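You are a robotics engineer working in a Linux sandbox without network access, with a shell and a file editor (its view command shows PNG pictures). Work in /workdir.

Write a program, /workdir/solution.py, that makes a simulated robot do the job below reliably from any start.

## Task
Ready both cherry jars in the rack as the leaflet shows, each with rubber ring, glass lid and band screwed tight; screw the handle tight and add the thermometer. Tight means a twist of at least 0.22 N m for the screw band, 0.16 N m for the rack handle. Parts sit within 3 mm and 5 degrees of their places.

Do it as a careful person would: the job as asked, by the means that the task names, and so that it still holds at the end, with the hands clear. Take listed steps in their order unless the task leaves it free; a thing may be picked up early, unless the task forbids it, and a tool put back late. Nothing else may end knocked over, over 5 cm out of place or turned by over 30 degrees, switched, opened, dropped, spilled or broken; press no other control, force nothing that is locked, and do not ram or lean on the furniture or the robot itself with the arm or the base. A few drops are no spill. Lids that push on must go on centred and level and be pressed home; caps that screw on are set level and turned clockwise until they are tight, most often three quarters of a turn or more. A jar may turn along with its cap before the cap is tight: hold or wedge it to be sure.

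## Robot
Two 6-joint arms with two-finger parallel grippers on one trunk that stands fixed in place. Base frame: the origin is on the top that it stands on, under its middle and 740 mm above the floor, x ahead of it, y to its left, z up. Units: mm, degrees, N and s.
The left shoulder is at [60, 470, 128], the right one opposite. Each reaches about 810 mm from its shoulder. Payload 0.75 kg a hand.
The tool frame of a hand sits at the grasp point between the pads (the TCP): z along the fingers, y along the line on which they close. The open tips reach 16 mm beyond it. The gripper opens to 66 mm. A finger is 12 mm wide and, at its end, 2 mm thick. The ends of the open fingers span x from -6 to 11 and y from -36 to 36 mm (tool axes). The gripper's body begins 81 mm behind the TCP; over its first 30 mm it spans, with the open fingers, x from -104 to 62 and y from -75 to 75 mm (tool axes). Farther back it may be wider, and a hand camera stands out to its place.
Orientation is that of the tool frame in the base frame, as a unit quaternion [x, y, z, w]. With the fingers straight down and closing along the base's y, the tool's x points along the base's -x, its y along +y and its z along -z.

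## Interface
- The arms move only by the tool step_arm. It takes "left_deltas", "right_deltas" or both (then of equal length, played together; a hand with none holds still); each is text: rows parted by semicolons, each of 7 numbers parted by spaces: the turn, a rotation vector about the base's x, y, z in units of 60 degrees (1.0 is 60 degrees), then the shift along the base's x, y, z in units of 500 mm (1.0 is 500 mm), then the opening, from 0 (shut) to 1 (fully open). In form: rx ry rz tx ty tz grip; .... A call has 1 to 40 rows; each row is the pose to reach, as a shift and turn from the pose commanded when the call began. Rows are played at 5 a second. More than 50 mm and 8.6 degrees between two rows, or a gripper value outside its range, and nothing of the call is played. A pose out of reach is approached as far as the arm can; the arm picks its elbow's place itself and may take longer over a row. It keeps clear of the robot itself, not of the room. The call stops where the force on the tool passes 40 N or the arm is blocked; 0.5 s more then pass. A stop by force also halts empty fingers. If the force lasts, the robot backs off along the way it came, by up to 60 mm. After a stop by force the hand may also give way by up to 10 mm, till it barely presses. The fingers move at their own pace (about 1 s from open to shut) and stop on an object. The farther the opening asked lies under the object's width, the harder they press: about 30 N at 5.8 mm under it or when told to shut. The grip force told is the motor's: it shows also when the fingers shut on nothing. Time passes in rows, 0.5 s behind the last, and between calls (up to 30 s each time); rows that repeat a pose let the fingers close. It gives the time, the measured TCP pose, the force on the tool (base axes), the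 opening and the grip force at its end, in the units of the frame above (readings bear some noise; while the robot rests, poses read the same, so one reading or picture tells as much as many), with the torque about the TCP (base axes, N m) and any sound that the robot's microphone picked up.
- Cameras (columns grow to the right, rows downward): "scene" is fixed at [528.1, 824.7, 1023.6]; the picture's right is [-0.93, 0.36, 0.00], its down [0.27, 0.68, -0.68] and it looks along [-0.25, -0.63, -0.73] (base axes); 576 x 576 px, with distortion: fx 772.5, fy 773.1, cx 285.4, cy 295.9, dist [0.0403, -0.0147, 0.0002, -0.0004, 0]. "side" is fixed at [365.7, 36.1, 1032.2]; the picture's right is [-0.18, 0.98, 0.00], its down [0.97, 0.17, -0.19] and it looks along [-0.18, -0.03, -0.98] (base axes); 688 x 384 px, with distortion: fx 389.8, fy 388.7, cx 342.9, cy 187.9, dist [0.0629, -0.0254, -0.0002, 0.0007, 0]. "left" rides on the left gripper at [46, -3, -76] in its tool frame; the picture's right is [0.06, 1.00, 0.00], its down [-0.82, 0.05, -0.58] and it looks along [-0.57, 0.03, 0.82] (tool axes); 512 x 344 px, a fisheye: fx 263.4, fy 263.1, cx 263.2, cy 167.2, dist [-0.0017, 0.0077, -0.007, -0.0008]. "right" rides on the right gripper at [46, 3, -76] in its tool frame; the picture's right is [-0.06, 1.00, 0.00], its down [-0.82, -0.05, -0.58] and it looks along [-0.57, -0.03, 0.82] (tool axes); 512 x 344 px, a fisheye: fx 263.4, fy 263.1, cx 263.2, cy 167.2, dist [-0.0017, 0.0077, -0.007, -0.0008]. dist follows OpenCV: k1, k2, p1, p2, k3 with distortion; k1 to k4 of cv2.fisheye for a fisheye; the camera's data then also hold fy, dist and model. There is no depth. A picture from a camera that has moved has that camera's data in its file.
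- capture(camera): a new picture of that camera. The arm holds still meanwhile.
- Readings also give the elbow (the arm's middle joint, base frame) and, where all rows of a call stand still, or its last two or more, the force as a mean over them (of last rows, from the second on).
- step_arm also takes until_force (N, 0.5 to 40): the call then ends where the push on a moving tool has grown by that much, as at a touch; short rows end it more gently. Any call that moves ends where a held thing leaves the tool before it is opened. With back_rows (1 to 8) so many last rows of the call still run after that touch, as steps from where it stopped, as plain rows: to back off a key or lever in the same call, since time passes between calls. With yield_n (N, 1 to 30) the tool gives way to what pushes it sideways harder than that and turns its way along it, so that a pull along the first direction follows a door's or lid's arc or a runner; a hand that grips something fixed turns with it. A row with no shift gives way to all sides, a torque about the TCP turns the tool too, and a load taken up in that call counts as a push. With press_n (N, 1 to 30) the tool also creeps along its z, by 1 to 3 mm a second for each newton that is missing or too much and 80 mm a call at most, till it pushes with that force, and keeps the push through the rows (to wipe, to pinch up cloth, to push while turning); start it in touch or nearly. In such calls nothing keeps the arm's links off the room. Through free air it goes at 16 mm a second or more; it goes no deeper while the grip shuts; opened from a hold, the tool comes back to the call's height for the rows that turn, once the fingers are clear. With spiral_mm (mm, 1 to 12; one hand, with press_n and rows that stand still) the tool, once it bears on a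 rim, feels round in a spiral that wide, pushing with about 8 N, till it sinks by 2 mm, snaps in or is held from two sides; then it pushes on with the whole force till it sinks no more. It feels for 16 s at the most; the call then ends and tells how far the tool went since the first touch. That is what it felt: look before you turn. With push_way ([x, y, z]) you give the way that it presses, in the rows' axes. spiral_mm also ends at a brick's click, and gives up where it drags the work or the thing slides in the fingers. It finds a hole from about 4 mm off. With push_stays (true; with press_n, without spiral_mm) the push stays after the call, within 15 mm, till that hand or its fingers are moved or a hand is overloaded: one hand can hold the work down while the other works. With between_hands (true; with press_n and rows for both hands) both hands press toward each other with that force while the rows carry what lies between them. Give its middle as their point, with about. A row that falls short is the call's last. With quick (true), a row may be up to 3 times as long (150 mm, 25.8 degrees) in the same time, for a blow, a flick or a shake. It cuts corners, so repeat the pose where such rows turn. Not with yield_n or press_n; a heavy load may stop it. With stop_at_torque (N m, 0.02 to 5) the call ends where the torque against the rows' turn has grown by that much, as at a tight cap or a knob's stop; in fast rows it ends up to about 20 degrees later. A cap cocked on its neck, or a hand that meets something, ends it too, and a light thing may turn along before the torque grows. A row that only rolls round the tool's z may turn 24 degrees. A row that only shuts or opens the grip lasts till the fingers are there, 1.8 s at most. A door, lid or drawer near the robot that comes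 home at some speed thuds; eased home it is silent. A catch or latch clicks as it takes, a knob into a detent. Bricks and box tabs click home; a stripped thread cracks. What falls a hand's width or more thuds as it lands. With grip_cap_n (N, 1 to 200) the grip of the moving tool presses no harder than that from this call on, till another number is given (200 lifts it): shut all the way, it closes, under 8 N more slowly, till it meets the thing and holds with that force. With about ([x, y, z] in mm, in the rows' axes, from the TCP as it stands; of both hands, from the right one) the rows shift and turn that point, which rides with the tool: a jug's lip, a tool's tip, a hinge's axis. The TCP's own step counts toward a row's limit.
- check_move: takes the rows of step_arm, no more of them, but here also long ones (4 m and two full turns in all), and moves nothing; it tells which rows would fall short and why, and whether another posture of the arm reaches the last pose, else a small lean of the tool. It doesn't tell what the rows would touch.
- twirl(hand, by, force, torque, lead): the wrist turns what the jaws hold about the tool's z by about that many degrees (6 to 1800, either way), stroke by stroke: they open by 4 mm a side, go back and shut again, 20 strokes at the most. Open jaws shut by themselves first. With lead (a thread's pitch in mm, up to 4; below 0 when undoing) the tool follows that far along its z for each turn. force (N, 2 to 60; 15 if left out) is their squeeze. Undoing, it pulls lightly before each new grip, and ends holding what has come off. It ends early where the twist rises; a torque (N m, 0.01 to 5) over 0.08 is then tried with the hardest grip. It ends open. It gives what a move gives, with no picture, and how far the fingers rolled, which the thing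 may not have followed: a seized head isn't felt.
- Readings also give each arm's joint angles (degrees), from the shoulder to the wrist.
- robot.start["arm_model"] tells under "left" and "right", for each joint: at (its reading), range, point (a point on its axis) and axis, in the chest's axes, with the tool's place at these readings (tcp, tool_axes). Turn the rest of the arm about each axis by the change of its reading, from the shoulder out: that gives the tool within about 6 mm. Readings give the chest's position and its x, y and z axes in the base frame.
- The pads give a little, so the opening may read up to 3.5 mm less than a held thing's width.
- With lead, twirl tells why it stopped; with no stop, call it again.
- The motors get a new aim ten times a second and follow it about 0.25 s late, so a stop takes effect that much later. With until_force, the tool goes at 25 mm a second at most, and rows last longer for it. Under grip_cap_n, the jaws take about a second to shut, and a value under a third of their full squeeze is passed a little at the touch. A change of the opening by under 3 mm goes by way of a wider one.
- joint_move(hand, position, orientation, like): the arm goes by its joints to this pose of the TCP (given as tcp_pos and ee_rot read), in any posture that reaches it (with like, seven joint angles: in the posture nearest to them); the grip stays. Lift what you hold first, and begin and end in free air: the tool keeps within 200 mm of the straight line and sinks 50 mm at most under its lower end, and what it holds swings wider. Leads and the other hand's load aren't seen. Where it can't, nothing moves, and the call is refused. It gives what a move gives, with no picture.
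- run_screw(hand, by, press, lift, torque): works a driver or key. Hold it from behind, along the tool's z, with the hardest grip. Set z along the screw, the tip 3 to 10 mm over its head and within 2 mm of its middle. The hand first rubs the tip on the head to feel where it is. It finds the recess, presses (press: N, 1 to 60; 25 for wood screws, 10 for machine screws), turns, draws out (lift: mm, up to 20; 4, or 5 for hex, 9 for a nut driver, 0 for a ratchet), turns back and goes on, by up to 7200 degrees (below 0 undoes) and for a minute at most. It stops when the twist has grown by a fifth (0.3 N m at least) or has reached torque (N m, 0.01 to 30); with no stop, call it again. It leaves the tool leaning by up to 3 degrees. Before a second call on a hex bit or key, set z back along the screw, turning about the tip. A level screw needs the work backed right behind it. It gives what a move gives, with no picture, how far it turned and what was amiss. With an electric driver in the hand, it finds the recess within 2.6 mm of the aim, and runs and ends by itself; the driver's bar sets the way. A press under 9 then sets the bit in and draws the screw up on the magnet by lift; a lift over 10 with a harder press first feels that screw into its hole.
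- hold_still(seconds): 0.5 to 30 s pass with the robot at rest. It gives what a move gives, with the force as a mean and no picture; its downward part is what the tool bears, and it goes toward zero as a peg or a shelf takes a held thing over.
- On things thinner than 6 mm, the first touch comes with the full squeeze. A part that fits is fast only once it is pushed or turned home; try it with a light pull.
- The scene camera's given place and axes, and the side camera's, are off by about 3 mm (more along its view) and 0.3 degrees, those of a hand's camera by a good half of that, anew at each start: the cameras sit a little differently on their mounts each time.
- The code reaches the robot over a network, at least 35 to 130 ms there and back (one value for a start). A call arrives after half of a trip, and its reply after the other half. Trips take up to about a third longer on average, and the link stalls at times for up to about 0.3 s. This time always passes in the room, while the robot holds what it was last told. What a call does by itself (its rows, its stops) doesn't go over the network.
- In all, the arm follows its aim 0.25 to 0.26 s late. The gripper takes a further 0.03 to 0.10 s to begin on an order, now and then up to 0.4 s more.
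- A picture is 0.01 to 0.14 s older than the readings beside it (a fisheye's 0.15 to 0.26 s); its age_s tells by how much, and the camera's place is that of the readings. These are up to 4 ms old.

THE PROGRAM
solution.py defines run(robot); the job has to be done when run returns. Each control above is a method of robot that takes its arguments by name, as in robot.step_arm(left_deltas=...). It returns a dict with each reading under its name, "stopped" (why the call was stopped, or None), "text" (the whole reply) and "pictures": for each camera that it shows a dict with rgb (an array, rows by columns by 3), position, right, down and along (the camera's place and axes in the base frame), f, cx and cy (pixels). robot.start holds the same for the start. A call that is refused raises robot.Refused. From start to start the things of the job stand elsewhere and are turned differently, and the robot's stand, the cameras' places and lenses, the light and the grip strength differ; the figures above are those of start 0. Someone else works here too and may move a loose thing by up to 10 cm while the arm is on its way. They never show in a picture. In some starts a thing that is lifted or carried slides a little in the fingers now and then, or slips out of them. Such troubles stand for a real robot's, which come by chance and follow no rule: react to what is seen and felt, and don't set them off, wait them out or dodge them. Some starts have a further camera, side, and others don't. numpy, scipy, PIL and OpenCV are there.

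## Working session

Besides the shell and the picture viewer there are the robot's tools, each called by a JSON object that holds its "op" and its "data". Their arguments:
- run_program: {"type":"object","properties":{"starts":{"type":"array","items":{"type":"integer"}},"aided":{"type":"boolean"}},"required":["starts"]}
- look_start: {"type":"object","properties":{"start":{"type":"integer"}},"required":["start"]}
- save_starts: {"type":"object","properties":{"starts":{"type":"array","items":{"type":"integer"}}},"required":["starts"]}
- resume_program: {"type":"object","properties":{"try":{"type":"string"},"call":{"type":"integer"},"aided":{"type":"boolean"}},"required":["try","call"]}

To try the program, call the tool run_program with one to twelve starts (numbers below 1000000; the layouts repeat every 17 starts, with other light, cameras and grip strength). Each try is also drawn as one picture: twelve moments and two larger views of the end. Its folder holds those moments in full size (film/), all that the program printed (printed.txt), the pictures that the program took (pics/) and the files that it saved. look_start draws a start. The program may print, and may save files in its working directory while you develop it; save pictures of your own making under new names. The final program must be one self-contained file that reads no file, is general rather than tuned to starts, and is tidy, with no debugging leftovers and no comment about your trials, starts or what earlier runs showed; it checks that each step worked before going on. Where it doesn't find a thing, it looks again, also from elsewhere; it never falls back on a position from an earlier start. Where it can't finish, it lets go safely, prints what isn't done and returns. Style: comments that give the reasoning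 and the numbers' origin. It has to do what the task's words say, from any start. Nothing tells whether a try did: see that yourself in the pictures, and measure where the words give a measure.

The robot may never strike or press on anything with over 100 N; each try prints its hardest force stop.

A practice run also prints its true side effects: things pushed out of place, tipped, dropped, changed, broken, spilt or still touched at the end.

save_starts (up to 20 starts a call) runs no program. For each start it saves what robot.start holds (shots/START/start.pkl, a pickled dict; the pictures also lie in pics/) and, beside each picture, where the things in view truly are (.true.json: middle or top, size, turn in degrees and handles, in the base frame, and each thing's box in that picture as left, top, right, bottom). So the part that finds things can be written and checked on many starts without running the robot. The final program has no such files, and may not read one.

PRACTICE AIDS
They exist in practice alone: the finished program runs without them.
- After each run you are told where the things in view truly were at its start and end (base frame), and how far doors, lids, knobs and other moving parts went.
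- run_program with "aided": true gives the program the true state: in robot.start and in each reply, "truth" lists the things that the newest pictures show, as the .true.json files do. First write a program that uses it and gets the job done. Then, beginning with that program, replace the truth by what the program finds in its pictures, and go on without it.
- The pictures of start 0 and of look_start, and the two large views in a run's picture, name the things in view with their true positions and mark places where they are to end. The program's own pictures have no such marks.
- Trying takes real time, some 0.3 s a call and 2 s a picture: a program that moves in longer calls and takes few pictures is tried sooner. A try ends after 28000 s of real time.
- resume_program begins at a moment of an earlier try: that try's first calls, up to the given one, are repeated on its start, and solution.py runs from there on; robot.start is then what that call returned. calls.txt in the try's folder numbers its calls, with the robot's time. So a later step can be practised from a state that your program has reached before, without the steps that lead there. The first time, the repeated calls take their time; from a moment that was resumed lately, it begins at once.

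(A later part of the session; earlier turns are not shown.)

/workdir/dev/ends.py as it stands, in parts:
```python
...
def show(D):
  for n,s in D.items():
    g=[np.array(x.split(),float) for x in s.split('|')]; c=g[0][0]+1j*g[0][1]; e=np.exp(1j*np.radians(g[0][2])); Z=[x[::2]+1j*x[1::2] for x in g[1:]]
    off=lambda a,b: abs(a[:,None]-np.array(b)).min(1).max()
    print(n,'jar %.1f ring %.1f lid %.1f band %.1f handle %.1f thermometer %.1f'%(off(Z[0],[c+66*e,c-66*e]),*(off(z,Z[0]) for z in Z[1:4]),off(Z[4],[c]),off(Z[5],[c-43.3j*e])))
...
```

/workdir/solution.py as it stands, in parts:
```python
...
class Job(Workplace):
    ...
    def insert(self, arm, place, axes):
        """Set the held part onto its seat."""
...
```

```bash
cd /workdir && cat dev/ends.py && ls runs/028_start110 runs/028_start110/film | head -50
```

```text
import numpy as np
# rack x y yaw | jars | rings | lids | bands | handle | thermometer  (true places at the end)
D={100:"181 -45 61|149 -103 212 12|211 12 148 -104|211 12 149 -104|212 12 149 -103|181 -45|219 -65",
101:"138 45 95|132 111 145 -21|132 111 145 -21|132 111 146 -21|145 -21 132 111|138 45|181 49",
102:"136 38 71|115 -24 156 101|156 100 115 -24|157 101 114 -24|156 101 115 -24|136 38|178 24",
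103:"197 4 58|162 -53 230 60|230 61 162 -53|162 -53 230 60|230 60 162 -53|197 4|233 -19",
104:"186 -15 92|189 -80 183 51|184 51 189 -81|189 -81 183 51|189 -80 183 51|186 -15|229 -13",
105:"184 -27 87|187 40 181 -92|188 41 181 -92|181 -93 187 40|187 40 181 -92|184 -27|228 -28",
106:"213 -13 76|227 52 196 -77|227 52 196 -78|227 52 196 -78|227 52 196 -77|213 -13|255 -23",
107:"157 1 -78|143 67 170 -63|143 67 171 -63|170 -63 143 67|170 -63 143 67|157 1|115 -8",
108:"132 11 76|117 -52 149 75|148 76 117 -53|149 75 117 -53|117 -52 149 75|132 11|175 0",
109:"153 -66 83|144 -130 160 1|160 1 144 -130|144 -130 161 1|144 -130 160 1|153 -66|196 -71"}
def show(D):
  for n,s in D.items():
    g=[np.array(x.split(),float) for x in s.split('|')]; c=g[0][0]+1j*g[0][1]; e=np.exp(1j*np.radians(g[0][2])); Z=[x[::2]+1j*x[1::2] for x in g[1:]]
    off=lambda a,b: abs(a[:,None]-np.array(b)).min(1).max()
    print(n,'jar %.1f ring %.1f lid %.1f band %.1f handle %.1f thermometer %.1f'%(off(Z[0],[c+66*e,c-66*e]),*(off(z,Z[0]) for z in Z[1:4]),off(Z[4],[c]),off(Z[5],[c-43.3j*e])))
if __name__=='__main__': show(D)
runs/028_start110:
calls.txt
film
film.png
pics
printed.txt
solution.py

runs/028_start110/film:
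00_0s.png
01_54s.png
02_88s.png
03_150s.png
04_242s.png
05_373s.png
06_517s.png
07_714s.png
08_887s.png
09_1093s.png
10_1281s.png
11_1555s.png
```

View /workdir/runs/028_start114/film.png

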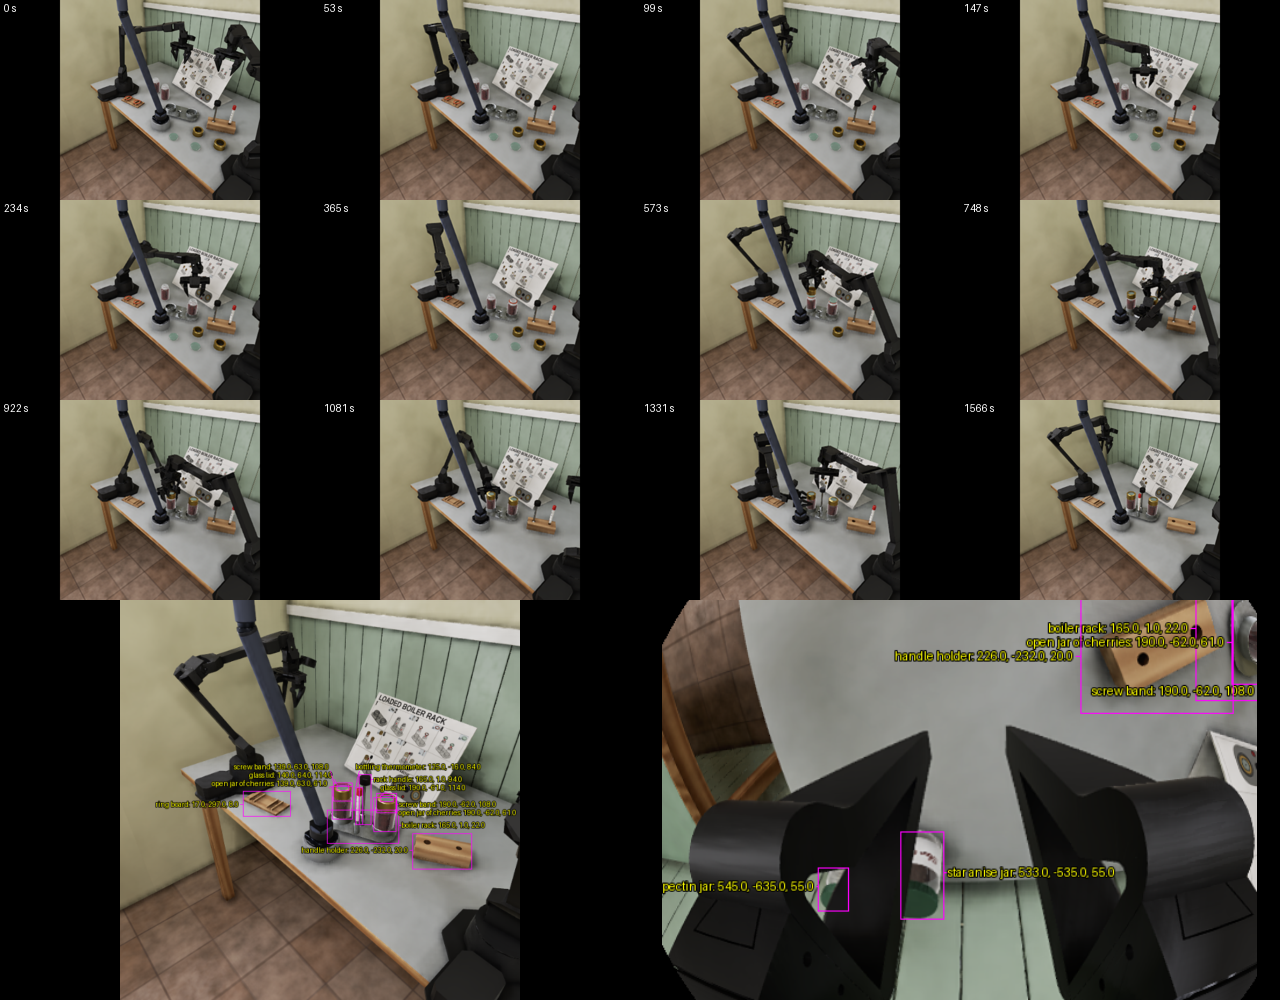

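```bash
cd /workdir && python3 - <<'E'
import sys; sys.path.insert(0,'dev')
from ends import show
show({110:"170 12 76|154 -53 184 76|184 76 154 -53|185 76 154 -53|184 76 154 -53|170 12|212 2",
111:"176 -10 -79|162 55 189 -75|189 -74 162 56|189 -75 162 56|189 -75 162 55|176 -10|134 -19",
112:"158 -39 -73|137 25 177 -100|137 25 177 -100|177 -100 137 25|177 -100 137 25|158 -39|116 -52",
113:"171 48 89|169 -19 171 113|171 112 169 -20|171 112 169 -20|169 -19 171 113|171 48|214 47",
114:"165 1 -68|139 63 190 -62|140 64 190 -62|190 -61 140 64|190 -62 139 63|165 1|125 -16",
115:"187 109 71|209 170 166 47|209 169 166 46|209 169 166 46|166 47 209 170|187 109|228 94",
116:"209 17 55|245 71 171 -37|245 70 171 -37|172 -37 245 70|245 71 171 -37|209 17|244 -8"})
from PIL import Image, ImageDraw
import glob
ims=[]
for n in range(110,117):
    f=sorted(glob.glob(f'runs/028_start{n}/film/*.png'))[-1]
    im=Image.open(f).convert('RGB'); print(n,im.size)
    im=im.resize((480,480*im.height//im.width)); ImageDraw.Draw(im).text((4,4),str(n),fill='yellow'); ims.append(im)
h=max(i.height for i in ims)
S=Image.new('RGB',(480*4,h*2))
for k,i in enumerate(ims): S.paste(i,(480*(k%4),h*(k//4)))
S.save('v/ends028.png')
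E
for n in 110 111 112 113 114 115 116; do cmp runs/028_start$n/solution.py solution.py; cat runs/028_start$n/printed.txt; done; head -5 runs/028_start110/calls.txt; tail -3 runs/028_start110/calls.txt
```

```text
110 jar 2.0 ring 0.0 lid 1.0 band 0.0 handle 0.0 thermometer 0.5
111 jar 1.4 ring 1.0 lid 1.0 band 0.0 handle 0.0 thermometer 0.9
112 jar 2.1 ring 0.0 lid 0.0 band 0.0 handle 0.0 thermometer 0.7
113 jar 1.5 ring 1.0 lid 1.0 band 0.0 handle 0.0 thermometer 0.4
114 jar 1.8 ring 1.4 lid 1.4 band 0.0 handle 0.0 thermometer 0.8
115 jar 1.5 ring 1.0 lid 1.0 band 0.0 handle 0.0 thermometer 0.9
116 jar 1.9 ring 1.0 lid 1.0 band 0.0 handle 0.0 thermometer 0.5
110 (640, 400)
111 (640, 400)
112 (640, 400)
113 (640, 400)
114 (640, 400)
115 (640, 400)
116 (640, 400)
Both jars are closed tight in the rack, the handle is tight and the thermometer is in its tube.
Both jars are closed tight in the rack, the handle is tight and the thermometer is in its tube.
Both jars are closed tight in the rack, the handle is tight and the thermometer is in its tube.
Both jars are closed tight in the rack, the handle is tight and the thermometer is in its tube.
Both jars are closed tight in the rack, the handle is tight and the thermometer is in its tube.
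Both jars are closed tight in the rack, the handle is tight and the thermometer is in its tube.
Both jars are closed tight in the rack, the handle is tight and the thermometer is in its tube.
1 3.5 s step_arm
2 8.0 s step_arm
3 12.3 s step_arm
4 13.5 s step_arm
5 13.6 s capture
1031 1546.2 s step_arm
1032 1551.1 s step_arm
1033 1554.7 s step_arm
```

View /workdir/v/ends028.png

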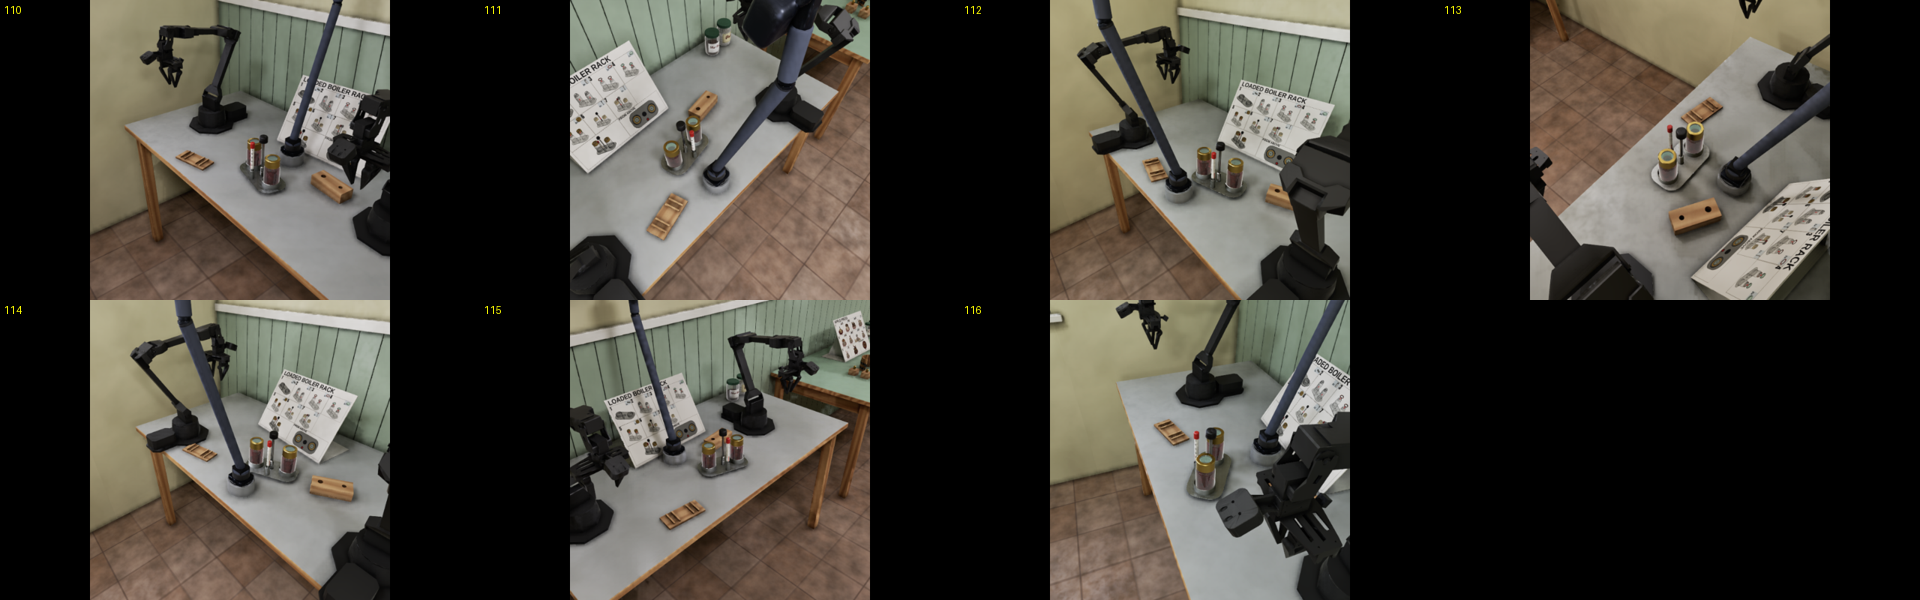

